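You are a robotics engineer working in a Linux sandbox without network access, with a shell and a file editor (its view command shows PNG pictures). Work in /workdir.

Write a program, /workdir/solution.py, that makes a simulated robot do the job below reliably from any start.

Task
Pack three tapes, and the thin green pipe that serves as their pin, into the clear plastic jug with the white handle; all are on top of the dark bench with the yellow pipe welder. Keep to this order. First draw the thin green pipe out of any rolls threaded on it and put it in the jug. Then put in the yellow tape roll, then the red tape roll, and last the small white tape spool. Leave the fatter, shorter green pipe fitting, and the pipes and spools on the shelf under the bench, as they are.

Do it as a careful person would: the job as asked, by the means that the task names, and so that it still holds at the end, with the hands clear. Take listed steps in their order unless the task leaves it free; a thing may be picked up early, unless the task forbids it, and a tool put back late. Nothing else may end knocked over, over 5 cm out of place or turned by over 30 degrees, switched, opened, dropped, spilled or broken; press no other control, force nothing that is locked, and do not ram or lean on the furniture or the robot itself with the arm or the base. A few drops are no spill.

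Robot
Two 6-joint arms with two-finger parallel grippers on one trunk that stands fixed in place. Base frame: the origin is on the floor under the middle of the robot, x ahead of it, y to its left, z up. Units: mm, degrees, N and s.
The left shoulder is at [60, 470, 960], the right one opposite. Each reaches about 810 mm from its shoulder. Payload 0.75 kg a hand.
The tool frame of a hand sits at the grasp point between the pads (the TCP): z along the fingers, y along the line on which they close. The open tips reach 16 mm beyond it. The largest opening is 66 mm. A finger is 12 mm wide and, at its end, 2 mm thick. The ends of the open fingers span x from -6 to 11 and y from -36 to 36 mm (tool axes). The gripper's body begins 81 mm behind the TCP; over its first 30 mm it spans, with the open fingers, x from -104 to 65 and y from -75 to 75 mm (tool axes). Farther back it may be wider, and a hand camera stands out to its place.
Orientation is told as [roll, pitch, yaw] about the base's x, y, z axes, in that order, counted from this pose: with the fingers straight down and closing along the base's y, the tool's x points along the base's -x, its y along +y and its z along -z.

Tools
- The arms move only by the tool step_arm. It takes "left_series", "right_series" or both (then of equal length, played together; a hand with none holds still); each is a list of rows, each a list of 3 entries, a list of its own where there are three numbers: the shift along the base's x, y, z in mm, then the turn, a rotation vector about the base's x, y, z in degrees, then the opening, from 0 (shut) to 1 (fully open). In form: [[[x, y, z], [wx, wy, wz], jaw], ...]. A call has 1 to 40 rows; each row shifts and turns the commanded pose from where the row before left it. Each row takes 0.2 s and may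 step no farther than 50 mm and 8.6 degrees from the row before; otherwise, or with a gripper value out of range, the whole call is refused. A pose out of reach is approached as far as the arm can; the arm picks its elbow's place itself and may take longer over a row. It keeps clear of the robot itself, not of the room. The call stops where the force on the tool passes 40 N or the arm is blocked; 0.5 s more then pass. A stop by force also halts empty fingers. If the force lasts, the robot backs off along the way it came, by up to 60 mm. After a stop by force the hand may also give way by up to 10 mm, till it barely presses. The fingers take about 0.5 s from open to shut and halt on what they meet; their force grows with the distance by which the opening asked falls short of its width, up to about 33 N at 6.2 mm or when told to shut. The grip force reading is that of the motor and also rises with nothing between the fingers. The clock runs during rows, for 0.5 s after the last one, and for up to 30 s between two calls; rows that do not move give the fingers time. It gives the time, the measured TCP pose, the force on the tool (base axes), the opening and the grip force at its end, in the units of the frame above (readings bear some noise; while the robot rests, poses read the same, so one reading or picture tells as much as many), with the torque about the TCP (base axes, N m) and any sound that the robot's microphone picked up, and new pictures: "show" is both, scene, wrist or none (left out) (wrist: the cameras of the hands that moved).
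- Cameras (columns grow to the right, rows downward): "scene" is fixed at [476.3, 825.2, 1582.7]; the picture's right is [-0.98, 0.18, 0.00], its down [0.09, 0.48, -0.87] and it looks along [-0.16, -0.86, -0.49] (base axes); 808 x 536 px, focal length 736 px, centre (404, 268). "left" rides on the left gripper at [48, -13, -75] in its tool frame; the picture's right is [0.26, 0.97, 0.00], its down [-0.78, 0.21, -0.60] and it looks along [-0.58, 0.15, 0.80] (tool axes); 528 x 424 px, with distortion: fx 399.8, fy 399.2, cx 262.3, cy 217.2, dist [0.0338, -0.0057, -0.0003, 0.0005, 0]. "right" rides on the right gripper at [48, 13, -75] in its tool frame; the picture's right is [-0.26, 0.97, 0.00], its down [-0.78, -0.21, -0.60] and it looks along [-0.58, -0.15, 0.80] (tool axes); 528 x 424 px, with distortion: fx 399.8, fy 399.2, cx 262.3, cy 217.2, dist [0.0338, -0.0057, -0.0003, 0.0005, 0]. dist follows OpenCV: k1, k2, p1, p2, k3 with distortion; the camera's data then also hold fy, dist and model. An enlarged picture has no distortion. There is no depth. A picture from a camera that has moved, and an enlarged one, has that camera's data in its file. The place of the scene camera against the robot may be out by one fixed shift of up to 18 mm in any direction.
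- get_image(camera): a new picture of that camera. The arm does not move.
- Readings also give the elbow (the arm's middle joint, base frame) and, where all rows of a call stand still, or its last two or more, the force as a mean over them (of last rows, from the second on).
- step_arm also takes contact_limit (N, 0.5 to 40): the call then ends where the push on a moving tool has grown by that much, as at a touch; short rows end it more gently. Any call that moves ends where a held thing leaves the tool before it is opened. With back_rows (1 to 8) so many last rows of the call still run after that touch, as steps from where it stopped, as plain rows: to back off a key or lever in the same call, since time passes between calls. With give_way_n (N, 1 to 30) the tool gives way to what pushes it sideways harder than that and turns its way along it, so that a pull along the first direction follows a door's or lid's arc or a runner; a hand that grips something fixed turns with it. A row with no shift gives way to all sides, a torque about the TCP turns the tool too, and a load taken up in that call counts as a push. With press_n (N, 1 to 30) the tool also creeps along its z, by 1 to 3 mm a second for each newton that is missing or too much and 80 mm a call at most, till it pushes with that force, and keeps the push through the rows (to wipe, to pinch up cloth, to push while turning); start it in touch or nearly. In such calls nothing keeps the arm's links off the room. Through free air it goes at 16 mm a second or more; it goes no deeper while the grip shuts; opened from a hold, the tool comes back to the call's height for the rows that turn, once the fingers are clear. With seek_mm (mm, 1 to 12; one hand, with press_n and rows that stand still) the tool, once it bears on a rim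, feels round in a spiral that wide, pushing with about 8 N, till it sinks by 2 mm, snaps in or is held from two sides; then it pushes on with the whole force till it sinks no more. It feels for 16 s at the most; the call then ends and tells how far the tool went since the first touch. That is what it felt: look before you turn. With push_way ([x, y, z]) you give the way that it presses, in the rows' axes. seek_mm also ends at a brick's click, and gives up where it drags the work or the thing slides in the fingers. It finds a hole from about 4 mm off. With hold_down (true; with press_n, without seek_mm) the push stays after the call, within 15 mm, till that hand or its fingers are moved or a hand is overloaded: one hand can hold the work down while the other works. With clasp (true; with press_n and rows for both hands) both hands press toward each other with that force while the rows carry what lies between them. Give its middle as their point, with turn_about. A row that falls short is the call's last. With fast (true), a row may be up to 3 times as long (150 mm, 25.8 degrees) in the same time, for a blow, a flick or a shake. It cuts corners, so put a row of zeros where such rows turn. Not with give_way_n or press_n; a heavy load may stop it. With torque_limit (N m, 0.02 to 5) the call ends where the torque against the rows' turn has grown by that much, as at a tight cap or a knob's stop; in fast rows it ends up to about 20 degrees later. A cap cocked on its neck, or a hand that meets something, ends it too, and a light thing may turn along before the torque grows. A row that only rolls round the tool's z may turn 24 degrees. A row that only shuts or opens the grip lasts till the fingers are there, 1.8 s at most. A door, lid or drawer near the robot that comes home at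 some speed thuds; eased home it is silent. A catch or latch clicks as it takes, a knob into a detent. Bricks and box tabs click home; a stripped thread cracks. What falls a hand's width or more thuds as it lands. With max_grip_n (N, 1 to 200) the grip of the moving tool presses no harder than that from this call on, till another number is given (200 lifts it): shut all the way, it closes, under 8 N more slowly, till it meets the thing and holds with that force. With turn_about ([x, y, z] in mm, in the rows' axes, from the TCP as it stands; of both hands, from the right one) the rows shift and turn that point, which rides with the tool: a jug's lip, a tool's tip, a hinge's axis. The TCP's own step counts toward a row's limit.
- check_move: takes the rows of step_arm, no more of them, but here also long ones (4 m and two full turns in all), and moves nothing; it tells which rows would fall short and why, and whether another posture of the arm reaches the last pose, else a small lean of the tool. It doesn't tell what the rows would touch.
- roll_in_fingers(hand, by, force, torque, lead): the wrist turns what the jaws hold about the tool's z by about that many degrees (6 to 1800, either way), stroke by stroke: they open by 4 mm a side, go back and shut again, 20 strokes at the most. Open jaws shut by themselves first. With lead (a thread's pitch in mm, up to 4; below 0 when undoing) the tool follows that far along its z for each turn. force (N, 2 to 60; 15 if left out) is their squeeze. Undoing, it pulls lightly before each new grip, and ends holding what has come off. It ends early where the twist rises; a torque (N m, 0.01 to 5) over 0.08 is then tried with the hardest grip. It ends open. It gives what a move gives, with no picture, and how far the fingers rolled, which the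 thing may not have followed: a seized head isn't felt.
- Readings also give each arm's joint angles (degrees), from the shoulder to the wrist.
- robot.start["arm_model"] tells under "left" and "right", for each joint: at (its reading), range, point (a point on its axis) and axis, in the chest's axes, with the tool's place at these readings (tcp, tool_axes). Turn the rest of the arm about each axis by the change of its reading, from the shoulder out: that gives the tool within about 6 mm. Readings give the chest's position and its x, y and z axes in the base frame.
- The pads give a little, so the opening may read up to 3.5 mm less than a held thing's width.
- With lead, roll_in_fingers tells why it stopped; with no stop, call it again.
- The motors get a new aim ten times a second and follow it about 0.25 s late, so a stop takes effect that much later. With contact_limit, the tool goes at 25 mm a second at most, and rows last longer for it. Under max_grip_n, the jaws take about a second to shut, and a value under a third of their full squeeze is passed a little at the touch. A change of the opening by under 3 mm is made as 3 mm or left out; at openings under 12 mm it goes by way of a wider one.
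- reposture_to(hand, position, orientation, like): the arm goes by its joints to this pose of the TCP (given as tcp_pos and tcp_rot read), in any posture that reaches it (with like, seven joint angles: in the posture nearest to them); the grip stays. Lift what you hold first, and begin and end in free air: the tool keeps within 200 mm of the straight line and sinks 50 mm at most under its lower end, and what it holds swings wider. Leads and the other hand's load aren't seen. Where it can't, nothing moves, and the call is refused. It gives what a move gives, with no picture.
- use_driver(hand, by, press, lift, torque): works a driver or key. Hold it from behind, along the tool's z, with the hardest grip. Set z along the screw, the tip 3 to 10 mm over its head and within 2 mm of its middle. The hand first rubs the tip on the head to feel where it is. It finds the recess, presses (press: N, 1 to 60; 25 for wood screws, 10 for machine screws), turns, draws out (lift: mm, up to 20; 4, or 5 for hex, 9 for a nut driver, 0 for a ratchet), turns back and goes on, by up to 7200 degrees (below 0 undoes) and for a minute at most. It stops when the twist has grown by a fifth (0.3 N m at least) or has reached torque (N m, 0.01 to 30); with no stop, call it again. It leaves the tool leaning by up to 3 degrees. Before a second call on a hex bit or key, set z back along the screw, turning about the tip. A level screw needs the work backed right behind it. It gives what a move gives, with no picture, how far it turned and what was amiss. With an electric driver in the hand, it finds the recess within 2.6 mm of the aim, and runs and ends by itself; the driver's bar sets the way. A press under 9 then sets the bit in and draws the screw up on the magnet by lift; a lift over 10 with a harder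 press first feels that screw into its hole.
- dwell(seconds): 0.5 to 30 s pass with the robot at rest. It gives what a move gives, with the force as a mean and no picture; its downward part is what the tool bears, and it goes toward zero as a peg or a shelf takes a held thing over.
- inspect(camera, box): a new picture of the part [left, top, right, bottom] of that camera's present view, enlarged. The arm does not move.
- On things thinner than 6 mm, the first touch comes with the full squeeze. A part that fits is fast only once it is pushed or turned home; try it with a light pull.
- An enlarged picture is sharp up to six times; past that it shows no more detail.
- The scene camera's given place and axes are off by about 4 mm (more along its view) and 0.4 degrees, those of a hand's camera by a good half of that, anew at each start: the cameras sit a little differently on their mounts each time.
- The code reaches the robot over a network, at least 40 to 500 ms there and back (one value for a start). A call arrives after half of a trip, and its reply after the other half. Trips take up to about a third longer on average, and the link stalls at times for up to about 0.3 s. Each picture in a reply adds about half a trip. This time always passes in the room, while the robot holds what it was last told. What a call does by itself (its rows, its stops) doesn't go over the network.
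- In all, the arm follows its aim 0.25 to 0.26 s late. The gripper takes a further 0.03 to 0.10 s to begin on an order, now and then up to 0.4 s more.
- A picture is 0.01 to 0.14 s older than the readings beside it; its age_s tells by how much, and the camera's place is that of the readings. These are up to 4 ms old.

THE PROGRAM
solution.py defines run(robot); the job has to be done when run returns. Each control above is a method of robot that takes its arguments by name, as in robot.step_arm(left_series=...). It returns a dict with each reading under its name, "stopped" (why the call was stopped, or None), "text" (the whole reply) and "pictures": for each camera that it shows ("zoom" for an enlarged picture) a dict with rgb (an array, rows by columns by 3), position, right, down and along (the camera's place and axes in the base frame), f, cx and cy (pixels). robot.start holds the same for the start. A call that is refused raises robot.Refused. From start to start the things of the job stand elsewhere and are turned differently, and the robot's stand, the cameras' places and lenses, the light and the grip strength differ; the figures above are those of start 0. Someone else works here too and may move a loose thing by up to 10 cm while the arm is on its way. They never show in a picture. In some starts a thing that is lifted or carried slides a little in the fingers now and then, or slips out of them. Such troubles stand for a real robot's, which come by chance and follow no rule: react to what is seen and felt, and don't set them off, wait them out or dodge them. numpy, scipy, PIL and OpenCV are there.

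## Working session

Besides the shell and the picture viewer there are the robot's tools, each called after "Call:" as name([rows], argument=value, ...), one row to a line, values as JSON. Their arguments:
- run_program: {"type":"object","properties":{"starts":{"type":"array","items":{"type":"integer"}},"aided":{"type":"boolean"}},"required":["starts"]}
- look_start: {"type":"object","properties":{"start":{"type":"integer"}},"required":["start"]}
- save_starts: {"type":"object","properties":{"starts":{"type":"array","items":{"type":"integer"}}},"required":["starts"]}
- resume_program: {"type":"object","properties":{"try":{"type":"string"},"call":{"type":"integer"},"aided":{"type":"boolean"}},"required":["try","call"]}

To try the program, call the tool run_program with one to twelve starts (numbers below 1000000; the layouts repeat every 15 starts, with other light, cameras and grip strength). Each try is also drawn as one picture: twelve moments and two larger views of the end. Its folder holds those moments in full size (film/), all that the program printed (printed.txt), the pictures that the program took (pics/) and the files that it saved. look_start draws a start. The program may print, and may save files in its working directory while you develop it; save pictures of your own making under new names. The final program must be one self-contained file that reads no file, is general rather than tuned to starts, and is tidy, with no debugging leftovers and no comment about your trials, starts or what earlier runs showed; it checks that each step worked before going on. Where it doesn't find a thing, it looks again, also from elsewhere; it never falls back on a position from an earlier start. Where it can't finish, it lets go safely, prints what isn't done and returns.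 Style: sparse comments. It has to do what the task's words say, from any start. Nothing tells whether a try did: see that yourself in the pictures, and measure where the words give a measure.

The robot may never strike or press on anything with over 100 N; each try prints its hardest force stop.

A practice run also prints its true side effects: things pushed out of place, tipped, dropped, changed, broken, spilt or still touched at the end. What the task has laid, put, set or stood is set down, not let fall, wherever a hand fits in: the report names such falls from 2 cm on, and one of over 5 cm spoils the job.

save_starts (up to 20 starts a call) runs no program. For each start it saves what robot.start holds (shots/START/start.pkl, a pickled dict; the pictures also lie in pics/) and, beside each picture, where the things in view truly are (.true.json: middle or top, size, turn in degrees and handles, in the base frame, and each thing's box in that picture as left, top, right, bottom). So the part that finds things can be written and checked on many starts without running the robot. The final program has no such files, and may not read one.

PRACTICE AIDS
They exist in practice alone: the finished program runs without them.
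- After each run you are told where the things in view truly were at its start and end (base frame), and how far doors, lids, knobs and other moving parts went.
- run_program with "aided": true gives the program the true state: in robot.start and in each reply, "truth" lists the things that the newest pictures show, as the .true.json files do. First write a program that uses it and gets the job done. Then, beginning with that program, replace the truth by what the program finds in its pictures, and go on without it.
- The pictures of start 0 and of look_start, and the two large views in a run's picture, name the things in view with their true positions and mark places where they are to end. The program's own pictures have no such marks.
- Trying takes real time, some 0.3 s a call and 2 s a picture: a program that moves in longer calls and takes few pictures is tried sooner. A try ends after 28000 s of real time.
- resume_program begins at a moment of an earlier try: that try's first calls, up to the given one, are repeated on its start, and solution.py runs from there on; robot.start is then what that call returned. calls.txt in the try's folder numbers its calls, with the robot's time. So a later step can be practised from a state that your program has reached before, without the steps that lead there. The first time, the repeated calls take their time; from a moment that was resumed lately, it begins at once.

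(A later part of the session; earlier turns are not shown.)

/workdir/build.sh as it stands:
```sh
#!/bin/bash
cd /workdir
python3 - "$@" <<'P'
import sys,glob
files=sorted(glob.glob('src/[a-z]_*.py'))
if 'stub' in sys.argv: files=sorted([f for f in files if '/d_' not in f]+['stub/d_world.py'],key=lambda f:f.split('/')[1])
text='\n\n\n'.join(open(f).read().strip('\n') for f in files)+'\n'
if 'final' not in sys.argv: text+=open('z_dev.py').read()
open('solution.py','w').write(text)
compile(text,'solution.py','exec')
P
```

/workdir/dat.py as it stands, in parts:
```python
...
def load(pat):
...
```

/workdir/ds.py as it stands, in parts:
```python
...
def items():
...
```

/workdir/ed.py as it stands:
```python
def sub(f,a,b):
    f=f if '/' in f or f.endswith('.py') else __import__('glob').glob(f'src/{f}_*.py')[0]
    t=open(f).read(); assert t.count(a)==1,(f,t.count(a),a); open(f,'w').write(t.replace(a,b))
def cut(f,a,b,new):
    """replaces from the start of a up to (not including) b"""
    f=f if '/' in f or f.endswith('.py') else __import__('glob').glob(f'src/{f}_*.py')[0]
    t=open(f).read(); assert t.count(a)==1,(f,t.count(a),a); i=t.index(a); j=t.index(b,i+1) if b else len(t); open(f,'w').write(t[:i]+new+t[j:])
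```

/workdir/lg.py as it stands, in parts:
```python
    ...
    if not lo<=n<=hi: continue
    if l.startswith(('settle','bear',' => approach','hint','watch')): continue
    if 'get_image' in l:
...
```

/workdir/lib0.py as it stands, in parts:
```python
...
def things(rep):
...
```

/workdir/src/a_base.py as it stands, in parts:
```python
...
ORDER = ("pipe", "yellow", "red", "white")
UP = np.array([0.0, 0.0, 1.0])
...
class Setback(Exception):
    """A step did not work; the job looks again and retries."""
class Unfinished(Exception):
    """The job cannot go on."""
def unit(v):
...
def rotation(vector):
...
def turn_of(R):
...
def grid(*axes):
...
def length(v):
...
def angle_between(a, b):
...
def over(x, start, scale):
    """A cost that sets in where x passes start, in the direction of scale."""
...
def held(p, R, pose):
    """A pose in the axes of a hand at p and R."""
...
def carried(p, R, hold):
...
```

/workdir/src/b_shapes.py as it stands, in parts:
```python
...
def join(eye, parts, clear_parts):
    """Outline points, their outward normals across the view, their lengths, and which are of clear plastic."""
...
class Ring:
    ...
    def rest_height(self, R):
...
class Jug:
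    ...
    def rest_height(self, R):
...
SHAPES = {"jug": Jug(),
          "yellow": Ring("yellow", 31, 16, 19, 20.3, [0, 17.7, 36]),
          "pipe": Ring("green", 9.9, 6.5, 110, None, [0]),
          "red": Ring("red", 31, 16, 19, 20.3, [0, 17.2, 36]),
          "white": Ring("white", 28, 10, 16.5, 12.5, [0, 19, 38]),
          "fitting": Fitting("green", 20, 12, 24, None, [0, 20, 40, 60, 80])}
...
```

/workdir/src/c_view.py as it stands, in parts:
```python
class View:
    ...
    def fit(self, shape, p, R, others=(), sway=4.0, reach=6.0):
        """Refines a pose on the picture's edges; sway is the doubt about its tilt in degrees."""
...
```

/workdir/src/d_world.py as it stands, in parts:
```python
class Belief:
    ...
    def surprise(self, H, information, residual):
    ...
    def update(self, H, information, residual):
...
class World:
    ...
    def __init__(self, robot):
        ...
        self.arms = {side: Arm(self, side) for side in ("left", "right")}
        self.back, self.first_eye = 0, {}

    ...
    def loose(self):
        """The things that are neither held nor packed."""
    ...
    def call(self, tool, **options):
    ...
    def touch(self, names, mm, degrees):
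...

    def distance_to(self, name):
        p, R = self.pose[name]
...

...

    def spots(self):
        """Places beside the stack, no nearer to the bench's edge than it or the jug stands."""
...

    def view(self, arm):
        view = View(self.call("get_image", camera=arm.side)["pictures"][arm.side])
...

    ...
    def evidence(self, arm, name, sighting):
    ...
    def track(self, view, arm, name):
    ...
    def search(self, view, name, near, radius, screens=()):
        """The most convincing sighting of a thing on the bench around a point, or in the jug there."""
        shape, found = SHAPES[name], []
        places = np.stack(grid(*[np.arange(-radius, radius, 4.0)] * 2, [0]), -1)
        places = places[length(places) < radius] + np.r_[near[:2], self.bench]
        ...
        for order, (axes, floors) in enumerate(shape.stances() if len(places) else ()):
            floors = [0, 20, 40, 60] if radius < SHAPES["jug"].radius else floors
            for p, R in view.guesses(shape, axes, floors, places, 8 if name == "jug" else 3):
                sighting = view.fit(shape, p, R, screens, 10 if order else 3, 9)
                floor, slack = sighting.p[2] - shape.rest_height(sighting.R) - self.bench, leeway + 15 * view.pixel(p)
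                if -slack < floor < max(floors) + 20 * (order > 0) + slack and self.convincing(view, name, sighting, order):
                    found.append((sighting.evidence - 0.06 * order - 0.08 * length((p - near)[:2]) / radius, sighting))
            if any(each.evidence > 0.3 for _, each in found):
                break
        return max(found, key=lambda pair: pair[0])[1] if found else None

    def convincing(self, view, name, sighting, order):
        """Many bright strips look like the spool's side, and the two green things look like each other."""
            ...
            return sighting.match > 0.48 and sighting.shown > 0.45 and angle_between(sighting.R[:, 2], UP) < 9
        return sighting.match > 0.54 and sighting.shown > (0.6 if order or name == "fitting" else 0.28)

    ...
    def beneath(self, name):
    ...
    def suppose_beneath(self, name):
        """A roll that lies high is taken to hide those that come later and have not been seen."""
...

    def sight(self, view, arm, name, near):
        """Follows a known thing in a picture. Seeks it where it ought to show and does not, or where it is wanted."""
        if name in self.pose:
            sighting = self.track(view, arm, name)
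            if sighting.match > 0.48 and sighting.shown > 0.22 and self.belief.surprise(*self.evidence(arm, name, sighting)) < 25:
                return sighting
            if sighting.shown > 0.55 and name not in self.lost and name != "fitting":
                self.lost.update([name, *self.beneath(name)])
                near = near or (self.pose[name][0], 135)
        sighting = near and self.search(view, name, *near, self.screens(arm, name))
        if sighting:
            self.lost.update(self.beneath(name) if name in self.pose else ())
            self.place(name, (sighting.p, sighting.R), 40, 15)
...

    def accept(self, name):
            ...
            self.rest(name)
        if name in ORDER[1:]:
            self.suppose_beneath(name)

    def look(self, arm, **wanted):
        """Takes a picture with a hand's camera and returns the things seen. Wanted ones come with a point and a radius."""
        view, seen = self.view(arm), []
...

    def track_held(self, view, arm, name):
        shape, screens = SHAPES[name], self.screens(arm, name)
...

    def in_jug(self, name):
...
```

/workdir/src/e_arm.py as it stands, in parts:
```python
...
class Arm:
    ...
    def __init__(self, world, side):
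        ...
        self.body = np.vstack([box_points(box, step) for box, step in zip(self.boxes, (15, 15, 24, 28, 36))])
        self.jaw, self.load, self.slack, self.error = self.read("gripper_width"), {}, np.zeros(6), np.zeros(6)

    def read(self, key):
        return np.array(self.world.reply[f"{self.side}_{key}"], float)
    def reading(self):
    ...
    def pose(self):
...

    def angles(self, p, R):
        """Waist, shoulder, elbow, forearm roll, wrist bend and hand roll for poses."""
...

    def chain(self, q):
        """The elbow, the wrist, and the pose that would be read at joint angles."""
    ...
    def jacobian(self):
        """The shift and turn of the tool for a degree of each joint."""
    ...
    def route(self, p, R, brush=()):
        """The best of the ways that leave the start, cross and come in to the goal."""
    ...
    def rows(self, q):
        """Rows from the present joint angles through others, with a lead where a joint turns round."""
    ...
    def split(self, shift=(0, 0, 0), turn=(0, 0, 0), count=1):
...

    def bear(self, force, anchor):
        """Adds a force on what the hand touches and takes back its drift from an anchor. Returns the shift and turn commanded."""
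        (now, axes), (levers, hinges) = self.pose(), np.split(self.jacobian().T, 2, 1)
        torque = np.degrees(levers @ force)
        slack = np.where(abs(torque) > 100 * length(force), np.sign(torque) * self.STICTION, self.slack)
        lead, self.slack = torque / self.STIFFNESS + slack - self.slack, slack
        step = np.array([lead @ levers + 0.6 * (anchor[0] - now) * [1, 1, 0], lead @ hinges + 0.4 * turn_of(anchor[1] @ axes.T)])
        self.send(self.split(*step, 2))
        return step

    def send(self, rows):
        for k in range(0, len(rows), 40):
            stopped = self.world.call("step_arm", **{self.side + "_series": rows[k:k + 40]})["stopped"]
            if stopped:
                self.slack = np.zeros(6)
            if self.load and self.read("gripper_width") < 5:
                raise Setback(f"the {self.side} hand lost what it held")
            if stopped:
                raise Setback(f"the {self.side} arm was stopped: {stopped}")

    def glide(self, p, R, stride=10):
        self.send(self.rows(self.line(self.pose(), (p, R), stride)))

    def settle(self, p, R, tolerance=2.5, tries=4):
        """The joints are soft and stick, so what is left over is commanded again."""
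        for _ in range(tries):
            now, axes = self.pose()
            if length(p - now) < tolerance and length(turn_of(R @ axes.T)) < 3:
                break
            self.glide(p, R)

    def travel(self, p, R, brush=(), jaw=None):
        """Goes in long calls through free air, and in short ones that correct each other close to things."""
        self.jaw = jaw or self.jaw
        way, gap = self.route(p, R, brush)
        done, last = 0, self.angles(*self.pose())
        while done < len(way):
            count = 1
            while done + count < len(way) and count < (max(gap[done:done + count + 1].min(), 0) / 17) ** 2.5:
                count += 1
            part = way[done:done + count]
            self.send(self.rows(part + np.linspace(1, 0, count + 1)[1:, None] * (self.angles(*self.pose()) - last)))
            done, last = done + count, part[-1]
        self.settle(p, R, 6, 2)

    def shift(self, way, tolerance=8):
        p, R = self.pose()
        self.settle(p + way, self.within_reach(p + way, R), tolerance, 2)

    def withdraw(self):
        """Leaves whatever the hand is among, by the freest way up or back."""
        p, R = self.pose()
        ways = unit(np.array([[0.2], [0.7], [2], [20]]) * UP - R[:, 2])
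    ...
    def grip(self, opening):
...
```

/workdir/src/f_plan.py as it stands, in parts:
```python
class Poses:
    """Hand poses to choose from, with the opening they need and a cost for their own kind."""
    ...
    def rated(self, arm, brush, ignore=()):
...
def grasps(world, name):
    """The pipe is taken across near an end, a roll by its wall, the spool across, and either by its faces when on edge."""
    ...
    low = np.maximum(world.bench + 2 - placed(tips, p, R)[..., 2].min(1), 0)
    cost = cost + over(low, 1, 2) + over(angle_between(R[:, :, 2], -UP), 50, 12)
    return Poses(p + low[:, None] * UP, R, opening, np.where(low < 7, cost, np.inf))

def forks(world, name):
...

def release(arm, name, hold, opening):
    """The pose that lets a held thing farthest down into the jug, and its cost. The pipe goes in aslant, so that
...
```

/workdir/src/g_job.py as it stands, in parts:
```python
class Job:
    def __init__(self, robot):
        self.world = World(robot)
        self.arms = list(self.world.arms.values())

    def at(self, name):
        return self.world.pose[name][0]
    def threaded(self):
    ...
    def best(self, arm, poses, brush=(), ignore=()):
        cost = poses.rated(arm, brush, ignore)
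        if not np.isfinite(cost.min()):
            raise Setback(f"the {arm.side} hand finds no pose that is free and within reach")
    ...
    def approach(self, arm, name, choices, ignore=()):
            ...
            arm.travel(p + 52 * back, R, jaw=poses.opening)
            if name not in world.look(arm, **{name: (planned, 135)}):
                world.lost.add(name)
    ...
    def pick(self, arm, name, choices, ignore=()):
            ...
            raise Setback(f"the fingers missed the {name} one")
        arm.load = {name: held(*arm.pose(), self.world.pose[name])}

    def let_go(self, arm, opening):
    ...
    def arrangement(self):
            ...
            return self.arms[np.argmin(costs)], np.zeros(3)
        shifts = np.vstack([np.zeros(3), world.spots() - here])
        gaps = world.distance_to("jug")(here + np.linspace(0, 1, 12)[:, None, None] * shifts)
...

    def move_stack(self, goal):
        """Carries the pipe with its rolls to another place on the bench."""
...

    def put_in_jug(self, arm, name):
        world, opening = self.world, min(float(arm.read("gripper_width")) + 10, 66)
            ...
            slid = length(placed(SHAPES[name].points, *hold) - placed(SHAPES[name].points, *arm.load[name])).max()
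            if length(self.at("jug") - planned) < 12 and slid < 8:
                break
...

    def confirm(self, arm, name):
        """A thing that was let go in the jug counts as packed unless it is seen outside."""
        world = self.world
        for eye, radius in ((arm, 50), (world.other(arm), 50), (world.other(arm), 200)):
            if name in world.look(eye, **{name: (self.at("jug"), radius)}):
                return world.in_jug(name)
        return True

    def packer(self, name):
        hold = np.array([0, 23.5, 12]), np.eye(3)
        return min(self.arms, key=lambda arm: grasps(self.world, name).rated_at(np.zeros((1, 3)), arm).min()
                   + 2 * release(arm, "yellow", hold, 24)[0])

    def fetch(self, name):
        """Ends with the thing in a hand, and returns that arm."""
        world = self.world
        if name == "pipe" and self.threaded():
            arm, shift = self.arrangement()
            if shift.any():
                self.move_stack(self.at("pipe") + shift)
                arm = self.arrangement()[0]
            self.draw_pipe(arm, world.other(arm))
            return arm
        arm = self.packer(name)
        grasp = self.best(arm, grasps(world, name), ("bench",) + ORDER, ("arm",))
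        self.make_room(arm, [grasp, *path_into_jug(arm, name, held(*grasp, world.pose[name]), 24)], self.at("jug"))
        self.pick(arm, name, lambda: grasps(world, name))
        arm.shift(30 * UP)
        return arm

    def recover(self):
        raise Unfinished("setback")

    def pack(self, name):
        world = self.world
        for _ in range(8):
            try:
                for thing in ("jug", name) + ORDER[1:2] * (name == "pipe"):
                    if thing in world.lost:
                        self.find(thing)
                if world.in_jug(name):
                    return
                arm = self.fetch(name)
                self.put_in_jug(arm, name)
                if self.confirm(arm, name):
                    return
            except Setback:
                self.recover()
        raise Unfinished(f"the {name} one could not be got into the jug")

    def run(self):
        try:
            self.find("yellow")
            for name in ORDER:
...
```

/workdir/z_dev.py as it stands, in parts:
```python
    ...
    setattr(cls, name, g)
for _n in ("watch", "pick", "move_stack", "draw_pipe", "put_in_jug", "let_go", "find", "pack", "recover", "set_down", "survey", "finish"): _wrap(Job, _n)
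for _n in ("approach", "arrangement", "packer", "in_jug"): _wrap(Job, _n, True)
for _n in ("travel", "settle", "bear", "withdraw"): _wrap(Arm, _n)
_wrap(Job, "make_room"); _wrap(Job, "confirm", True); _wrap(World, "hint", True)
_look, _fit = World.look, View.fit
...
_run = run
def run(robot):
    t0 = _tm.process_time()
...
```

```bash
cd /workdir && python3 - <<'E'
from ed import *
# ---- arm
sub('e','''        self.jaw, self.load, self.slack, self.error = self.read("gripper_width"), {}, np.zeros(6), np.zeros(6)
''','''        self.jaw, self.load, self.slack, self.error = self.read("gripper_width"), {}, np.zeros(6), np.zeros(6)
        self.pressing = None
''')
cut('e','    def bear(','    def glide(','''    def bear(self, force, anchor):
        """Adds a force on what the hand touches and takes back its drift from an anchor."""
        (now, axes), (levers, hinges) = self.pose(), np.split(self.jacobian().T, 2, 1)
        torque = np.degrees(levers @ force)
        slack = np.where(abs(torque) > 100 * length(force), np.sign(torque) * self.STICTION, self.slack)
        lead = torque / self.STIFFNESS + slack - self.slack
        step = np.array([lead @ levers + 0.6 * (anchor[0] - now) * [1, 1, 0], lead @ hinges + 0.4 * turn_of(anchor[1] @ axes.T)])
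        steps, before, start = self.pressing or (0, self.slack, self.reading()[0])
        self.pressing, self.slack = (steps + step, before, start), slack
        self.send(self.split(*step, 2))

    def relax(self):
        """Takes back the force that bear has built up, as far as the hand has not followed it."""
        if self.pressing:
            (shift, turn), self.slack, start = self.pressing
            self.pressing = None
            self.send(self.split(self.reading()[0] - start - shift, -turn, 3))

    def send(self, rows):
        for k in range(0, len(rows), 40):
            stopped = self.world.call("step_arm", **{self.side + "_series": rows[k:k + 40]})["stopped"]
            if stopped:
                self.slack, self.pressing = np.zeros(6), None
            if self.load and (self.read("gripper_width") < 6 or "left the tool" in str(stopped)):
                self.world.drop(self)
                raise Setback(f"the {self.side} hand lost what it held")
            if stopped:
                raise Setback(f"the {self.side} arm was stopped: {stopped}")

''')
cut('e','    def travel(','    def shift(','''    def travel(self, p, R, brush=(), jaw=None):
        """Goes in long calls through free air, and in short ones that correct each other close to things.
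        Below the jug's rim it looks between them whether all still stands where it did."""
        self.jaw = jaw or self.jaw
        way, gap = self.route(p, R, brush)
        done, last = 0, self.angles(*self.pose())
        height = self.chain(np.vstack([last, *way]))[2][:, 2] - self.world.bench
        wary = (height[1:] < SHAPES["jug"].height + 25) & (np.diff(height) < 5) & (not self.load)
        while done < len(way):
            count = 1
            while (done + count < len(way) and count < (max(gap[done:done + count + 1].min(), 0) / 17) ** 2.5
                   and not (wary[done + count] and (count > 4 or not wary[done]))):
                count += 1
            if wary[done] and len(way) - done > 2:
                self.world.check(self)
            part = way[done:done + count]
            self.send(self.rows(part + np.linspace(1, 0, count + 1)[1:, None] * (self.angles(*self.pose()) - last)))
            done, last = done + count, part[-1]
        self.settle(p, R, 6, 2)

''')
# ---- world
sub('d','''    def distance_to(self, name):''','''    def drop(self, arm):
        """What has left a hand is to be sought on the bench below it."""
        poses = {name: carried(*arm.pose(), hold) for name, hold in arm.load.items()}
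        fall = min(p[2] - SHAPES[name].rest_height(R) for name, (p, R) in poses.items()) - self.bench
        for name, (p, R) in poses.items():
            self.place(name, (p - fall * UP, R), 10, 8)
        self.lost.update(poses)
        arm.load = {}

    def distance_to(self, name):''')
cut('d','    def sight(','        sighting = near and','''    def sight(self, view, arm, name, near):
        """Follows a known thing in a picture. Seeks it where it ought to show and does not, or where it is wanted."""
        if name in self.pose:
            sighting = self.track(view, arm, name)
            fitting = self.belief.surprise(*self.evidence(arm, name, sighting)) < 25
            margin = sighting.match - (0.48 if SHAPES[name].colour == "white" or name in self.lost else 0.4)
            if fitting and margin > 0 and sighting.shown > 0.22:
                return sighting
            if sighting.shown > 0.55 and not (fitting and margin > -0.1) and name not in self.lost and name != "fitting":
                self.lost.update([name, *self.beneath(name)])
                near = near or (self.pose[name][0], 135)
''')
sub('d','fitting = self.belief.surprise','in_place = self.belief.surprise')
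sub('d','if fitting and margin > 0','if in_place and margin > 0')
sub('d','not (fitting and margin','not (in_place and margin')
sub('d','''                if -slack < floor < max(floors) + 20 * (order > 0) + slack and self.convincing(view, name, sighting, order):
''','''                if -slack < floor < max(floors) + 20 * (order > 0) + slack and self.convincing(view, name, sighting, order, inside):
''')
sub('d','''            floors = [0, 20, 40, 60] if radius < SHAPES["jug"].radius else floors
''','''            floors = [0, 20, 40, 60] if inside else floors
''')
sub('d','''        shape, found = SHAPES[name], []
''','''        shape, found, inside = SHAPES[name], [], radius < SHAPES["jug"].radius
''')
sub('d','''        return max(found, key=lambda pair: pair[0])[1] if found else None

    def convincing(self, view, name, sighting, order):''','''        best = max(found, key=lambda pair: pair[0])[1] if found else None
        return self.swivelled(view, best, screens) if best and name == "jug" else best

    def swivelled(self, view, sighting, screens):
        """The handle alone hardly tells how the jug is turned, so other turns about it are tried."""
        jug = SHAPES["jug"]
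        turned = rotation(np.array([-21, -14, -7, 7, 14, 21])[:, None] * UP) @ sighting.R
        fits = [view.fit(jug, sighting.p + (sighting.R - R) @ jug.mark, R, screens, 3) for R in turned]
        return max([sighting, *fits], key=lambda each: each.evidence)

    def convincing(self, view, name, sighting, order, inside):''')
sub('d','''        return sighting.match > 0.54 and''','''        return sighting.match > (0.4 if inside else 0.54) and''')
sub('d','''    def track_held(self''','''    def check(self, arm):
        """Looks, with the other hand if that is aloft, whether something has been moved."""
        before, other = {name: self.pose[name][0] for name in self.loose() if name not in self.lost}, self.other(arm)
        seen = self.look(other if other.pose()[0][2] > self.bench + 170 else arm)
        for name, p in before.items():
            if name == "jug" and name in self.lost or name in seen and length(self.pose[name][0] - p) > 16:
                raise Setback(f"the {name} one has been moved")

    def track_held(self''')
cut('d','    def spots(','    def view(','''    def spots(self, near):
        """Places along the bench, no nearer to its edge than the stack or the jug was found."""
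        x, front = self.home["yellow"][0], self.home["jug"][0] - 12
        return np.stack(grid(np.arange(x, max(min(x, front), x - 45) - 1, -15), self.home["yellow"][1] + np.arange(-60, 370, 20.0), [near[2]]), -1)

''')
sub('d','self.back, self.first_eye = 0, {}','self.back, self.first_eye, self.home = 0, {}, {}')
sub('d','''        if name in ORDER[1:]:
            self.suppose_beneath(name)
''','''        if name in ORDER[1:]:
            self.suppose_beneath(name)
        if name not in self.home or length(self.home[name] - self.pose[name][0]) < 15:
            self.home[name] = self.pose[name][0]
''')
# ---- plan
sub('f','''def release(''','''def landings(world, name, hold, axes, places):
    """Hand poses that stand a held thing on the bench at one of some places, with its axes as given but for a turn."""
    place, angle = grid(np.arange(len(places)), np.arange(-180, 180, 15))
    R = rotation(angle[:, None] * UP) @ axes @ hold[1].T
    centre = places[place] * [1, 1, 0] + (world.bench + SHAPES[name].rest_height(axes)) * UP
    return Poses(centre - R @ hold[0], R, 20, (angle / 120) ** 2)


def erect(hold, axes):
    """Axes that stand the pipe on the end away from the hand."""
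    top = axes[:, 2] * -np.sign(hold[0] @ hold[1][:, 2])
    return rotation(unit(np.cross(top, UP)) * angle_between(top, UP)) @ axes


def release(''')
sub('f','''    cost = cost + over(low, 1, 2)''','''    for roll in set(ORDER[1:]) - world.lost if name == "pipe" else ():
        cost = cost + over(world.distance_to(roll)(p + R @ [3.3, 0, 9]), 22, -3)
    cost = cost + over(low, 1, 2)''')
# ---- job
sub('g','''        self.arms = list(self.world.arms.values())
''','''        self.arms = list(self.world.arms.values())
        self.setbacks, self.chance, self.taken = 0, np.random.default_rng(0), None
''')
sub('g','''        cost = poses.rated(arm, brush, ignore)
''','''        """The cheapest pose. After setbacks the choice is varied, so that the same one is not made again."""
        cost = poses.rated(arm, brush, ignore) + 0.7 * min(self.setbacks, 4) * self.chance.random(len(poses.p))
''')
sub('g','''            if name not in world.look(arm, **{name: (planned, 135)}):''','''            world.check(arm) if world.other(arm).pose()[0][2] > world.bench + 170 else None
            if name not in world.look(arm, **{name: (planned, 135)}):''')
sub('g','''            world.check(arm) if world.other(arm).pose()[0][2] > world.bench + 170 else None
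''','''            if world.other(arm).aloft():
                world.check(arm)
''')
sub('d','other if other.pose()[0][2] > self.bench + 170 else arm','other if other.aloft() else arm')
sub('e','''    def angles(self, p, R):''','''    def aloft(self):
        return self.pose()[0][2] > self.world.bench + 170

    def angles(self, p, R):''')
sub('g','''        arm.load = {name: held(*arm.pose(), self.world.pose[name])}
''','''        arm.load, self.taken = {name: held(*arm.pose(), self.world.pose[name])}, self.world.pose[name][1]
''')
sub('g','world.spots() - here','world.spots(here) - here')
cut('g','    def move_stack(','    def put_in_jug(','''    def set_down(self, arm, places):
        """Stands what a hand holds on the best of some places."""
        world, name = self.world, next(iter(arm.load))
        for height in (22, 8):
            world.look(arm)
            hold = arm.load[name]
            axes = erect(hold, arm.pose()[1] @ hold[1]) if len(arm.load) > 1 else self.taken
            p, R = self.best(arm, landings(world, name, hold, axes, places), ("bench",))
            arm.travel(p + height * UP, R, ("bench",))
            places = carried(p, R, hold)[0][None]
        arm.settle(p - 2 * UP, R, 2.5, 2)
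        self.let_go(arm, min(arm.read("gripper_width") + 22, 66))
        arm.shift(45 * UP)
        world.look(arm)

    def move_stack(self, places):
        """Carries the pipe with its rolls to another place on the bench and stands it up there."""
        world, rolls, unseen = self.world, self.threaded(), ORDER + ("arm",)

        def ends(p, R):
            hold = held(p, R, world.pose["pipe"])
            return landings(world, "pipe", hold, erect(hold, world.pose["pipe"][1]), places)

        def choices(arm):
            poses = grasps(world, "pipe")
            likely = np.argsort(poses.rated(arm, ("bench",) + ORDER, ("arm",)))[:20]
            there = np.full(len(poses.p), np.inf)
            there[likely] = [ends(poses.p[k], poses.R[k]).rated(arm, ("bench",), unseen).min() for k in likely]
            poses.cost = poses.cost + there
            return poses

        arm = min(self.arms, key=lambda arm: choices(arm).rated(arm, ("bench",) + ORDER, ("arm",)).min())
        grasp = self.best(arm, choices(arm), ("bench",) + ORDER, ("arm",))
        end = self.best(arm, ends(*grasp), ("bench",), unseen)
        self.make_room(arm, [grasp, end], self.at("jug"))
        self.pick(arm, "pipe", lambda: choices(arm))
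        arm.load.update({name: held(*arm.pose(), world.pose[name]) for name in rolls})
        arm.shift(18 * UP, 4)
        self.set_down(arm, places)

    def draw_pipe(self, puller, holder):
        """One hand holds the rolls down while the other pulls."""
        world, top, here = self.world, self.threaded()[0], np.zeros((1, 3))

        def fork_choices():
            poses = forks(world, top)
            poses.cost = teamwork(puller, holder, top, here)[0].min(1)
            return poses

        def pull_choices():
            poses, costs = grasps(world, "pipe"), teamwork(puller, holder, top, here)[0]
            poses.cost = costs[angle_between(forks(world, top).R[:, :, 2], holder.pose()[1][:, 2]).argmin()]
            return poses

        self.make_room(holder, [self.best(holder, fork_choices(), ("bench",) + ORDER, ("arm",))], (self.at("pipe") + self.at("jug")) / 2)
        self.approach(holder, top, fork_choices)
        rest = holder.pose()
        holder.bear(-8 * UP, rest)
        self.pick(puller, "pipe", pull_choices, ("arm",))
        start, rolls = puller.pose(), self.threaded()
        try:
            self.pull(puller, holder, rest)
        except Setback:
            with contextlib.suppress(Setback):
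                holder.relax()
                puller.relax()
                if puller.load:
                    puller.settle(*start, 4, 2)
            self.let_go(puller, 38)
            world.touch(rolls, 6, 5)
            raise
        puller.shift(unit((start[0] - rest[0] - 60 * start[1][:, 2]) * [1, 1, 0]) * 60 + 15 * UP, 15)
        holder.relax()
        holder.shift(25 * UP)
        holder.shift(-30 * rest[1][:, 2])
        world.touch(rolls, 4, 3)
        world.look(holder)

    def pull(self, puller, holder, rest):
        """Both forces grow in steps, so that the rolls stay flat on the bench until the pipe comes free."""
        (start, axes), level_of_rolls = puller.pose(), holder.pose()[0][2]

        def risen():
            if abs(holder.pose()[0][2] - level_of_rolls) > 12:
                raise Setback("the rolls did not stay down")
            return puller.pose()[0][2] - start[2]

        for more_hold, more_pull in ((8, 8), (0, 4), (5, 4), (0, 4), (5, 4), (0, 4), (4, 4), (0, 4), (0, 4)):
            if more_hold and length(holder.read("wrist_force")) < 35:
                holder.bear(-more_hold * UP, rest)
            puller.bear(more_pull * UP, (start, axes))
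            if risen() > 21:
                break
        for lift in (30, 52, 80):
            if risen() < lift - 8:
                puller.glide(start + lift * UP, axes, 8)
            if risen() < lift - 22:
                raise Setback("the pipe did not come free")
        puller.pressing = None

''')
sub('g','slid < 8','slid < 12')
cut('g','    def confirm(','    def packer(','''    def confirm(self, arm, name):
        """A thing that was let go in the jug counts as packed unless it is seen outside."""
        world, watcher, jug = self.world, self.world.other(arm), self.at("jug")
        if name not in world.look(watcher, **{name: (jug, 50)}):
            self.watch(arm, jug)
            for eye, radius in ((arm, 50), (arm, 200), (watcher, 200)):
                if name in world.lost:
                    world.look(eye, **{name: (jug, radius)})
        return name in world.lost or world.in_jug(name)

''')
cut('g','    def fetch(','def run(robot)','''    def fetch(self, name):
        """Ends with the thing in a hand, and returns that arm."""
        world = self.world
        if name == "pipe" and self.threaded():
            if abs(world.pose["pipe"][1][2, 2]) < 0.97:
                self.move_stack(self.free_spots(self.at("pipe"))[:6])
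            arm, shift = self.arrangement()
            if shift.any():
                self.move_stack(self.at("pipe") + shift[None])
                arm = self.arrangement()[0]
            self.draw_pipe(arm, world.other(arm))
            return arm
        arm = self.packer(name)
        grasp = self.best(arm, grasps(world, name), ("bench",) + ORDER, ("arm",))
        claims = [grasp]
        with contextlib.suppress(Setback):
            claims += path_into_jug(arm, name, held(*grasp, world.pose[name]), 24)
        self.make_room(arm, claims, self.at("jug"))
        self.pick(arm, name, lambda: grasps(world, name))
        arm.shift(30 * UP)
        return arm

    def free_spots(self, near):
        """Places on the bench away from the jug, the nearest to a point first."""
        spots = self.world.spots(near)
        spots = spots[self.world.distance_to("jug")(spots) > 55]
        return spots[np.argsort(length(spots - near))]

    def recover(self, keep):
        """Eases off, puts down what cannot be taken on to the jug, and takes the hands away from the things."""
        world = self.world
        for arm in sorted(self.arms, key=lambda arm: -arm.pose()[0][2]):
            with contextlib.suppress(Setback):
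                arm.relax()
                if arm.load:
                    name, hold = next(iter(arm.load.items()))
                    if not keep or len(arm.load) > 1 or release(arm, name, hold, 24)[1] is None:
                        self.set_down(arm, self.free_spots(self.at("jug") * [1, 0, 1])[:20])
                elif not arm.aloft():
                    arm.grip(max(arm.jaw, 38))
                    arm.withdraw()

    def pack(self, name):
        world = self.world
        for self.setbacks in range(9):
            try:
                arm = next((arm for arm in self.arms if arm.load), None)
                for thing in ("jug", name) + ORDER[1:2] * (name == "pipe"):
                    if thing in world.loose() and (thing in world.lost or self.setbacks and not arm):
                        self.find(thing)
                if not arm and world.in_jug(name):
                    return
                arm = arm or self.fetch(name)
                if len(arm.load) > 1:
                    raise Setback("the rolls are still on the pipe")
                self.put_in_jug(arm, name)
                if self.confirm(arm, name):
                    return
            except Setback:
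                self.recover(True)
        raise Unfinished(f"the {name} one could not be got into the jug")

    def run(self):
        try:
            self.find("yellow")
            for name in ORDER:
                self.pack(name)
                self.world.packed.append(name)
        except Unfinished as reason:
            self.recover(False)
            print(f"Not packed: {', '.join(ORDER[len(self.world.packed):])} ({reason}).")


''')
sub('z_dev.py','"survey", "finish"','"pull"')
sub('z_dev.py','_wrap(Job, "make_room");','_wrap(World, "check"); _wrap(Job, "make_room");')
sub('lg.py',"'hint','watch'","'hint','watch','check'")
E
./build.sh; cat > sm.py <<'E'
# one summary per run: setbacks, moved things, pull, end state, jug match
import sys,glob,re,pickle,numpy as np
for f in sorted(glob.glob(f'runs/{sys.argv[1]}*/log.txt')):
    L=open(f).read().split('\n'); n=0; out=[]; last=''; pulls=0; inpull=False
    for l in L:
        m=re.match(r'\s+(\d+) ',l)
        if m: n=int(m[1])
        if l.startswith('SETBACK') and not last.startswith('SETBACK'): out.append(f'\n    [{n}] '+l[11:130])
        if l.startswith('Traceback'): out.append('\n    CRASH '+' '.join(L[-5:-2])[-300:])
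        if l.startswith(('find','move_stack')): out.append(f"{l[:l.index('[')-1] if '[' in l else l}@{n}")
        if l.startswith('pull'): inpull=True; pulls=0
        if inpull and l.startswith('bear') and '-0. -0.' not in l: pulls+=1
        if inpull and l.startswith(('settle','SETBACK')): inpull=False; out.append(f'pull{pulls}')
        if l.startswith(' => packer'): out.append(l.split()[-1][0].upper())
        if l.startswith('confirm'): conf=l.split()[-1][0]; ok=False
        if l.startswith('     saw') and 'conf' in dir() and re.search(rf' {conf}\d',l.split('lost')[0]): ok=True
        if l.startswith(' => confirm'): out.append(conf+('+' if ok else '?')+('' if 'True' in l else 'OUT'))
        last=l
    print(f.split('/')[1][4:],' '.join(out),L[-2])
E
```

```text
(no output)
```

Call:
run_program(starts=[30,31,32,33,37,38,39,43], aided=true)

```text
start 30: the program ran to its end; ended at 309 s after 255 calls; force stops 2, the hardest at 40 N; side effects: none; picture: runs/014_start30/film.png
truly, at the start (base frame, mm): short water pipe middle [438.0, -190.0, 915.0], turned -90.0 degrees; plastic jug middle [447.0, 54.0, 935.0], turned -93.0 degrees; insulating tape middle [440.0, -190.0, 904.0], turned 90.0 degrees; insulating tape middle [440.0, -190.0, 885.0], turned 90.0 degrees; thread tape middle [438.0, -190.0, 868.0], turned 90.0 degrees; pipe socket fitting middle [488.0, -350.0, 908.0], turned -90.0 degrees; plumbing rag middle [412.0, -549.0, 869.0], its own corners [[411.0, -498.0, 861.0], [408.0, -504.0, 862.0], [387.0, -514.0, 861.0], [375.0, -507.0, 861.0]], 28% lying open
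truly, at the end (base frame, mm): short water pipe middle [485.0, 87.0, 919.0], turned -61.0 degrees; plastic jug middle [447.0, 54.0, 935.0], turned -93.0 degrees; insulating tape middle [431.0, 62.0, 891.0], turned 97.0 degrees; insulating tape middle [460.0, 92.0, 894.0], turned 116.0 degrees; thread tape middle [429.0, 84.0, 902.0], turned 77.0 degrees; pipe welder switch middle [550.0, 25.0, 903.0], turned to -0.0 degrees (shut 0.0, open 50.0); pipe welder middle [608.0, -100.0, 906.0], turned -90.0 degrees; pipe welder cord middle [747.0, 106.0, 877.0]; pipe welder plug middle [873.0, 130.0, 970.0], turned -90.0 degrees
truly, parts that move: pipe welder switch turns from 0 (shut) to 50 (open) degrees: -0 at the start, -0 to -0 on the way, -0 at the end; tile wedges drawer slides from 0 (shut) to 179 (open) mm: 0 at the start, 0 to 0 on the way, 0 at the end; test pump lever turns from 0 (shut) to 26 (open) degrees: -0 at the start, -0 to -0 on the way, -0 at the end; hose seals drawer slides from 0 (shut) to 179 (open) mm: 0 at the start, 0 to 0 on the way, 0 at the end

start 31: the program ran to its end; ended at 290 s after 170 calls; force stops 0; side effects: none; picture: runs/014_start31/film.png
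truly, at the start (base frame, mm): short water pipe middle [388.0, -140.0, 915.0], turned -90.0 degrees; plastic jug middle [382.0, 140.0, 935.0], turned 48.0 degrees; insulating tape middle [390.0, -140.0, 904.0], turned 90.0 degrees; insulating tape middle [390.0, -140.0, 885.0], turned 90.0 degrees; thread tape middle [388.0, -140.0, 868.0], turned 90.0 degrees; pipe socket fitting middle [438.0, -300.0, 908.0], turned -90.0 degrees; plumbing rag middle [362.0, -499.0, 869.0], its own corners [[361.0, -448.0, 861.0], [358.0, -454.0, 862.0], [337.0, -464.0, 861.0], [325.0, -457.0, 861.0]], 28% lying open; pipe welder middle [558.0, -50.0, 906.0], turned -90.0 degrees
truly, at the end (base frame, mm): short water pipe middle [388.0, -140.0, 915.0], turned -90.0 degrees; plastic jug middle [382.0, 140.0, 935.0], turned 48.0 degrees; insulating tape middle [390.0, -140.0, 904.0], turned 90.0 degrees; insulating tape middle [390.0, -140.0, 885.0], turned 90.0 degrees; thread tape middle [388.0, -140.0, 868.0], turned 90.0 degrees; pipe welder switch middle [500.0, 75.0, 903.0], turned to -0.0 degrees (shut 0.0, open 50.0); pipe welder middle [558.0, -50.0, 906.0], turned -90.0 degrees; pipe socket fitting middle [438.0, -300.0, 908.0], turned -90.0 degrees; plumbing rag middle [362.0, -499.0, 869.0], its own corners [[361.0, -448.0, 861.0], [358.0, -454.0, 862.0], [337.0, -464.0, 861.0], [325.0, -457.0, 861.0]], 28% lying open; pipe welder cord middle [697.0, 156.0, 877.0]
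truly, parts that move: pipe welder switch turns from 0 (shut) to 50 (open) degrees: -0 at the start, -0 to -0 on the way, -0 at the end; hose seals drawer slides from 0 (shut) to 179 (open) mm: 0 at the start, 0 to 0 on the way, 0 at the end; tile wedges drawer slides from 0 (shut) to 179 (open) mm: 0 at the start, 0 to 0 on the way, 0 at the end; test pump lever turns from 0 (shut) to 26 (open) degrees: -0 at the start, -0 to -0 on the way, -0 at the end
Not packed: pipe, yellow, red, white (the pipe one could not be got into the jug).

start 32: the program ran to its end; ended at 277 s after 157 calls; force stops 1, the hardest at 40 N; side effects: none; picture: runs/014_start32/film.png
truly, at the start (base frame, mm): short water pipe middle [439.0, -140.0, 915.0], turned -90.0 degrees; plastic jug middle [436.0, 54.0, 935.0], turned 156.0 degrees; insulating tape middle [440.0, -140.0, 904.0], turned 90.0 degrees; insulating tape middle [440.0, -140.0, 885.0], turned 90.0 degrees; thread tape middle [438.0, -140.0, 868.0], turned 90.0 degrees; pipe socket fitting middle [488.0, -300.0, 908.0], turned -90.0 degrees
truly, at the end (base frame, mm): short water pipe middle [441.0, 52.0, 919.0], turned -68.0 degrees; plastic jug middle [435.0, 55.0, 935.0], turned 156.0 degrees; insulating tape middle [443.0, 52.0, 909.0], turned 115.0 degrees; insulating tape middle [443.0, 54.0, 890.0], turned 113.0 degrees; thread tape middle [440.0, 52.0, 872.0], turned 113.0 degrees; pipe welder switch middle [551.0, 75.0, 903.0], turned to -0.0 degrees (shut 0.0, open 50.0); pipe welder middle [608.0, -50.0, 906.0], turned -90.0 degrees; pipe socket fitting middle [488.0, -300.0, 908.0], turned -90.0 degrees
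truly, parts that move: pipe welder switch turns from 0 (shut) to 50 (open) degrees: -0 at the start, -0 to -0 on the way, -0 at the end; hose seals drawer slides from 0 (shut) to 179 (open) mm: 0 at the start, 0 to 0 on the way, 0 at the end; test pump lever turns from 0 (shut) to 26 (open) degrees: -0 at the start, -0 to -0 on the way, -0 at the end; test pump valve turns from 0 (shut) to 90 (open) degrees: 0 at the start, 0 to 0 on the way, 0 at the end
Not packed: red, white (the red one is nowhere to be seen).

start 33: the program ran to its end; ended at 271 s after 191 calls; force stops 0; side effects: none; picture: runs/014_start33/film.png
truly, at the start (base frame, mm): short water pipe middle [438.0, -140.0, 915.0], turned -90.0 degrees; plastic jug middle [407.0, 80.0, 935.0], turned 82.0 degrees; insulating tape middle [440.0, -140.0, 904.0], turned 90.0 degrees; insulating tape middle [440.0, -140.0, 885.0], turned 90.0 degrees; thread tape middle [438.0, -140.0, 868.0], turned 90.0 degrees; pipe socket fitting middle [488.0, -300.0, 908.0], turned -90.0 degrees
truly, at the end (base frame, mm): short water pipe middle [431.0, 33.0, 919.0], turned -132.0 degrees; plastic jug middle [407.0, 81.0, 935.0], turned 82.0 degrees; insulating tape middle [408.0, 73.0, 873.0], turned -90.0 degrees; insulating tape middle [405.0, 78.0, 892.0], turned -86.0 degrees; thread tape middle [408.0, 69.0, 910.0], turned 105.0 degrees; pipe welder switch middle [550.0, 75.0, 903.0], turned to -0.0 degrees (shut 0.0, open 50.0); pipe welder middle [608.0, -50.0, 906.0], turned -90.0 degrees; pipe welder cord middle [747.0, 156.0, 877.0]; pipe socket fitting middle [488.0, -300.0, 908.0], turned -90.0 degrees
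truly, parts that move: pipe welder switch turns from 0 (shut) to 50 (open) degrees: -0 at the start, -0 to -0 on the way, -0 at the end

start 37: the program ran to its end; ended at 267 s after 220 calls; force stops 1, the hardest at 40 N; side effects: none; picture: runs/014_start37/film.png
truly, at the start (base frame, mm): short water pipe middle [488.0, -140.0, 915.0], turned -90.0 degrees; plastic jug middle [483.0, 160.0, 935.0], turned 66.0 degrees; insulating tape middle [490.0, -140.0, 904.0], turned 90.0 degrees; insulating tape middle [490.0, -140.0, 885.0], turned 90.0 degrees; thread tape middle [488.0, -140.0, 868.0], turned 90.0 degrees; pipe socket fitting middle [538.0, -300.0, 908.0], turned -90.0 degrees
truly, at the end (base frame, mm): short water pipe middle [475.0, 142.0, 904.0], turned -116.0 degrees; plastic jug middle [484.0, 158.0, 935.0], turned 66.0 degrees; insulating tape middle [490.0, 127.0, 912.0], turned 70.0 degrees; insulating tape middle [491.0, 153.0, 938.0], turned 95.0 degrees; thread tape middle [447.0, 134.0, 890.0], turned 117.0 degrees; pipe welder switch middle [600.0, 75.0, 903.0], turned to -0.0 degrees (shut 0.0, open 50.0); pipe socket fitting middle [538.0, -300.0, 908.0], turned -90.0 degrees; pipe welder middle [658.0, -50.0, 906.0], turned -90.0 degrees
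truly, parts that move: pipe welder switch turns from 0 (shut) to 50 (open) degrees: -0 at the start, -0 to -0 on the way, -0 at the end; hose seals drawer slides from 0 (shut) to 179 (open) mm: 0 at the start, 0 to 0 on the way, 0 at the end

start 38: the program ran to its end; ended at 288 s after 206 calls; force stops 0; side effects: none; picture: runs/014_start38/film.png
truly, at the start (base frame, mm): short water pipe middle [388.0, -140.0, 915.0], turned -90.0 degrees; plastic jug middle [370.0, 59.0, 935.0], turned 95.0 degrees; insulating tape middle [390.0, -140.0, 904.0], turned 90.0 degrees; insulating tape middle [390.0, -140.0, 885.0], turned 90.0 degrees; thread tape middle [388.0, -140.0, 868.0], turned 90.0 degrees; pipe socket fitting middle [438.0, -300.0, 908.0], turned -90.0 degrees; plumbing rag middle [362.0, -499.0, 869.0], its own corners [[361.0, -448.0, 861.0], [358.0, -454.0, 862.0], [337.0, -464.0, 861.0], [325.0, -457.0, 861.0]], 28% lying open; pipe welder middle [558.0, -50.0, 906.0], turned -90.0 degrees
truly, at the end (base frame, mm): short water pipe middle [339.0, 58.0, 919.0], turned 171.0 degrees; plastic jug middle [372.0, 61.0, 935.0], turned 95.0 degrees; insulating tape middle [372.0, 25.0, 873.0], turned -155.0 degrees; insulating tape middle [388.0, 64.0, 895.0], turned 153.0 degrees; thread tape middle [361.0, 26.0, 891.0], turned -136.0 degrees; pipe welder switch middle [500.0, 75.0, 903.0], turned to -0.0 degrees (shut 0.0, open 50.0); pipe welder middle [558.0, -50.0, 906.0], turned -90.0 degrees; pipe socket fitting middle [438.0, -300.0, 908.0], turned -90.0 degrees; pipe welder cord middle [697.0, 156.0, 877.0]
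truly, parts that move: pipe welder switch turns from 0 (shut) to 50 (open) degrees: -0 at the start, -0 to -0 on the way, -0 at the end; test pump lever turns from 0 (shut) to 26 (open) degrees: -0 at the start, -0 to -0 on the way, -0 at the end

start 39: the program ran to its end; ended at 255 s after 178 calls; force stops 0; side effects: none; picture: runs/014_start39/film.png
truly, at the start (base frame, mm): short water pipe middle [388.0, -140.0, 915.0], turned -90.0 degrees; plastic jug middle [377.0, 113.0, 935.0], turned 56.0 degrees; insulating tape middle [390.0, -140.0, 904.0], turned 90.0 degrees; insulating tape middle [390.0, -140.0, 885.0], turned 90.0 degrees; thread tape middle [388.0, -140.0, 868.0], turned 90.0 degrees; pipe socket fitting middle [438.0, -300.0, 908.0], turned -90.0 degrees; plumbing rag middle [362.0, -499.0, 869.0], its own corners [[361.0, -448.0, 861.0], [358.0, -454.0, 862.0], [337.0, -464.0, 861.0], [325.0, -457.0, 861.0]], 28% lying open
truly, at the end (base frame, mm): short water pipe middle [366.0, 96.0, 903.0], turned -116.0 degrees; plastic jug middle [379.0, 114.0, 935.0], turned 56.0 degrees; insulating tape middle [366.0, 69.0, 895.0], turned 132.0 degrees; insulating tape middle [364.0, 123.0, 894.0], turned -5.0 degrees; thread tape middle [398.0, 96.0, 917.0], turned 121.0 degrees; pipe socket fitting middle [438.0, -300.0, 908.0], turned -90.0 degrees; pipe welder switch middle [500.0, 75.0, 903.0], turned to -0.0 degrees (shut 0.0, open 50.0); pipe welder middle [558.0, -50.0, 906.0], turned -90.0 degrees
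truly, parts that move: pipe welder switch turns from 0 (shut) to 50 (open) degrees: -0 at the start, -0 to -0 on the way, -0 at the end

start 43: the program ran to its end; ended at 111 s after 55 calls; force stops 0; side effects: none; picture: runs/014_start43/film.png
truly, at the start (base frame, mm): short water pipe middle [488.0, -140.0, 915.0], turned -90.0 degrees; plastic jug middle [479.0, -31.0, 935.0], turned 5.0 degrees; insulating tape middle [490.0, -140.0, 904.0], turned 90.0 degrees; insulating tape middle [490.0, -140.0, 885.0], turned 90.0 degrees; thread tape middle [488.0, -140.0, 868.0], turned 90.0 degrees; pipe socket fitting middle [538.0, -300.0, 908.0], turned -90.0 degrees
truly, at the end (base frame, mm): short water pipe middle [488.0, -140.0, 915.0], turned -90.0 degrees; plastic jug middle [479.0, -31.0, 935.0], turned 5.0 degrees; insulating tape middle [490.0, -140.0, 904.0], turned 90.0 degrees; insulating tape middle [490.0, -140.0, 885.0], turned 90.0 degrees; thread tape middle [488.0, -140.0, 868.0], turned 90.0 degrees; pipe socket fitting middle [538.0, -300.0, 908.0], turned -90.0 degrees
truly, parts that move: pipe welder switch turns from 0 (shut) to 50 (open) degrees: -0 at the start, -0 to -0 on the way, -0 at the end
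Not packed: pipe, yellow, red, white (the pipe one could not be got into the jug).
```

```bash
cd /workdir; python3 sm.py 014
```

```text
start30 find yellow@0 find jug@3 
    [34] bear the left arm was stopped: stopped in row 2 (left hand): the force on the tool passed its limit at 40 N (the readin pull4 
    [37] draw_pipe the left arm was stopped: stopped in row 2 (left hand): the force on the tool passed its limit at 40 N (the r find jug@42 find pipe@46 find yellow@48 
    [83] bear the left arm was stopped: stopped in row 2 (left hand): the force on the tool passed its limit at 40 N (the readin pull6 
    [86] draw_pipe the left arm was stopped: stopped in row 2 (left hand): the force on the tool passed its limit at 40 N (the r find jug@91 find pipe@95 find yellow@97 pull7 p+ R y+ R r+ R w+ cpu 33 calls 255
start31 find yellow@0 find jug@3 
    [10] check the jug one has been moved find jug@10 find pipe@16 find yellow@19 
    [24] check the jug one has been moved find jug@26 find pipe@29 find yellow@32 
    [44] approach the yellow one is not where it was seen find jug@46 find pipe@50 find yellow@53 
    [76] approach the pipe one is not where it was seen find jug@81 find pipe@85 find yellow@88 
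    [98] approach the yellow one is not where it was seen find jug@100 find pipe@103 find yellow@107 
    [109] arrangement there is no place where both hands reach the pipe find jug@109 find pipe@112 find yellow@113 
    [127] approach the yellow one is not where it was seen find jug@129 find pipe@133 find yellow@135 
    [151] check the jug one has been moved find jug@154 find pipe@161 find yellow@163 
    [170] check the jug one has been moved cpu 67 calls 170
start32 find yellow@0 find jug@3 find yellow@6 L 
    [17] check the pipe one has been moved find jug@17 find pipe@21 find yellow@23 L p+ find jug@61 find yellow@64 find red@68 L 
    [87] settle the left arm was stopped: stopped in row 3 (left hand): the force on the tool passed its limit at 40 N (the read find jug@90 find red@93 cpu 50 calls 157
start33 find yellow@0 find jug@3 
    [17] check the jug one has been moved find jug@17 find pipe@21 find yellow@23 
    [28] check the jug one has been moved find jug@28 find pipe@32 find yellow@35 pull6 p+ R y+ R r+ R w+ cpu 37 calls 191
start37 find yellow@0 find jug@3 
    [45] bear the left arm was stopped: stopped in row 2 (left hand): the force on the tool passed its limit at 40 N (the readin pull6 
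    [49] draw_pipe the left arm was stopped: stopped in row 2 (left hand): the force on the tool passed its limit at 40 N (the r find jug@54 find pipe@59 find yellow@62 pull6 p+ R y+ R r+ R w+ cpu 34 calls 220
start38 find yellow@0 find jug@3 
    [10] check the jug one has been moved find jug@10 find pipe@15 find yellow@17 
    [22] check the jug one has been moved find jug@22 find pipe@26 find yellow@28 
    [33] check the jug one has been moved find jug@33 find pipe@37 find yellow@39 pull6 p+ R 
    [116] settle the right hand lost what it held find jug@118 find yellow@119 R y+ R r+ R w+ cpu 47 calls 206
start39 find yellow@0 find jug@3 
    [13] check the jug one has been moved find jug@13 find pipe@17 find yellow@20 pull6 p+ R y+ R r+ R w? cpu 36 calls 178
start43 find yellow@0 find jug@3 move_stack@8 
    [8] move_stack the left hand finds no pose that is free and within reach find jug@8 find pipe@10 find yellow@12 move_stack@14 
    [14] move_stack the left hand finds no pose that is free and within reach find jug@14 find pipe@16 find yellow@18 move_stack@19 
    [19] move_stack the left hand finds no pose that is free and within reach find jug@19 find pipe@21 find yellow@23 move_stack@25 
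    [25] move_stack the left hand finds no pose that is free and within reach find jug@25 find pipe@28 find yellow@30 move_stack@32 
    [32] move_stack the left hand finds no pose that is free and within reach find jug@32 find pipe@34 find yellow@36 move_stack@38 
    [38] move_stack the left hand finds no pose that is free and within reach find jug@38 find pipe@40 find yellow@42 move_stack@44 
    [44] move_stack the left hand finds no pose that is free and within reach find jug@44 find pipe@46 find yellow@48 move_stack@49 
    [49] move_stack the left hand finds no pose that is free and within reach find jug@49 find pipe@51 find yellow@53 move_stack@55 
    [55] move_stack the left hand finds no pose that is free and within reach cpu 67 calls 55
```

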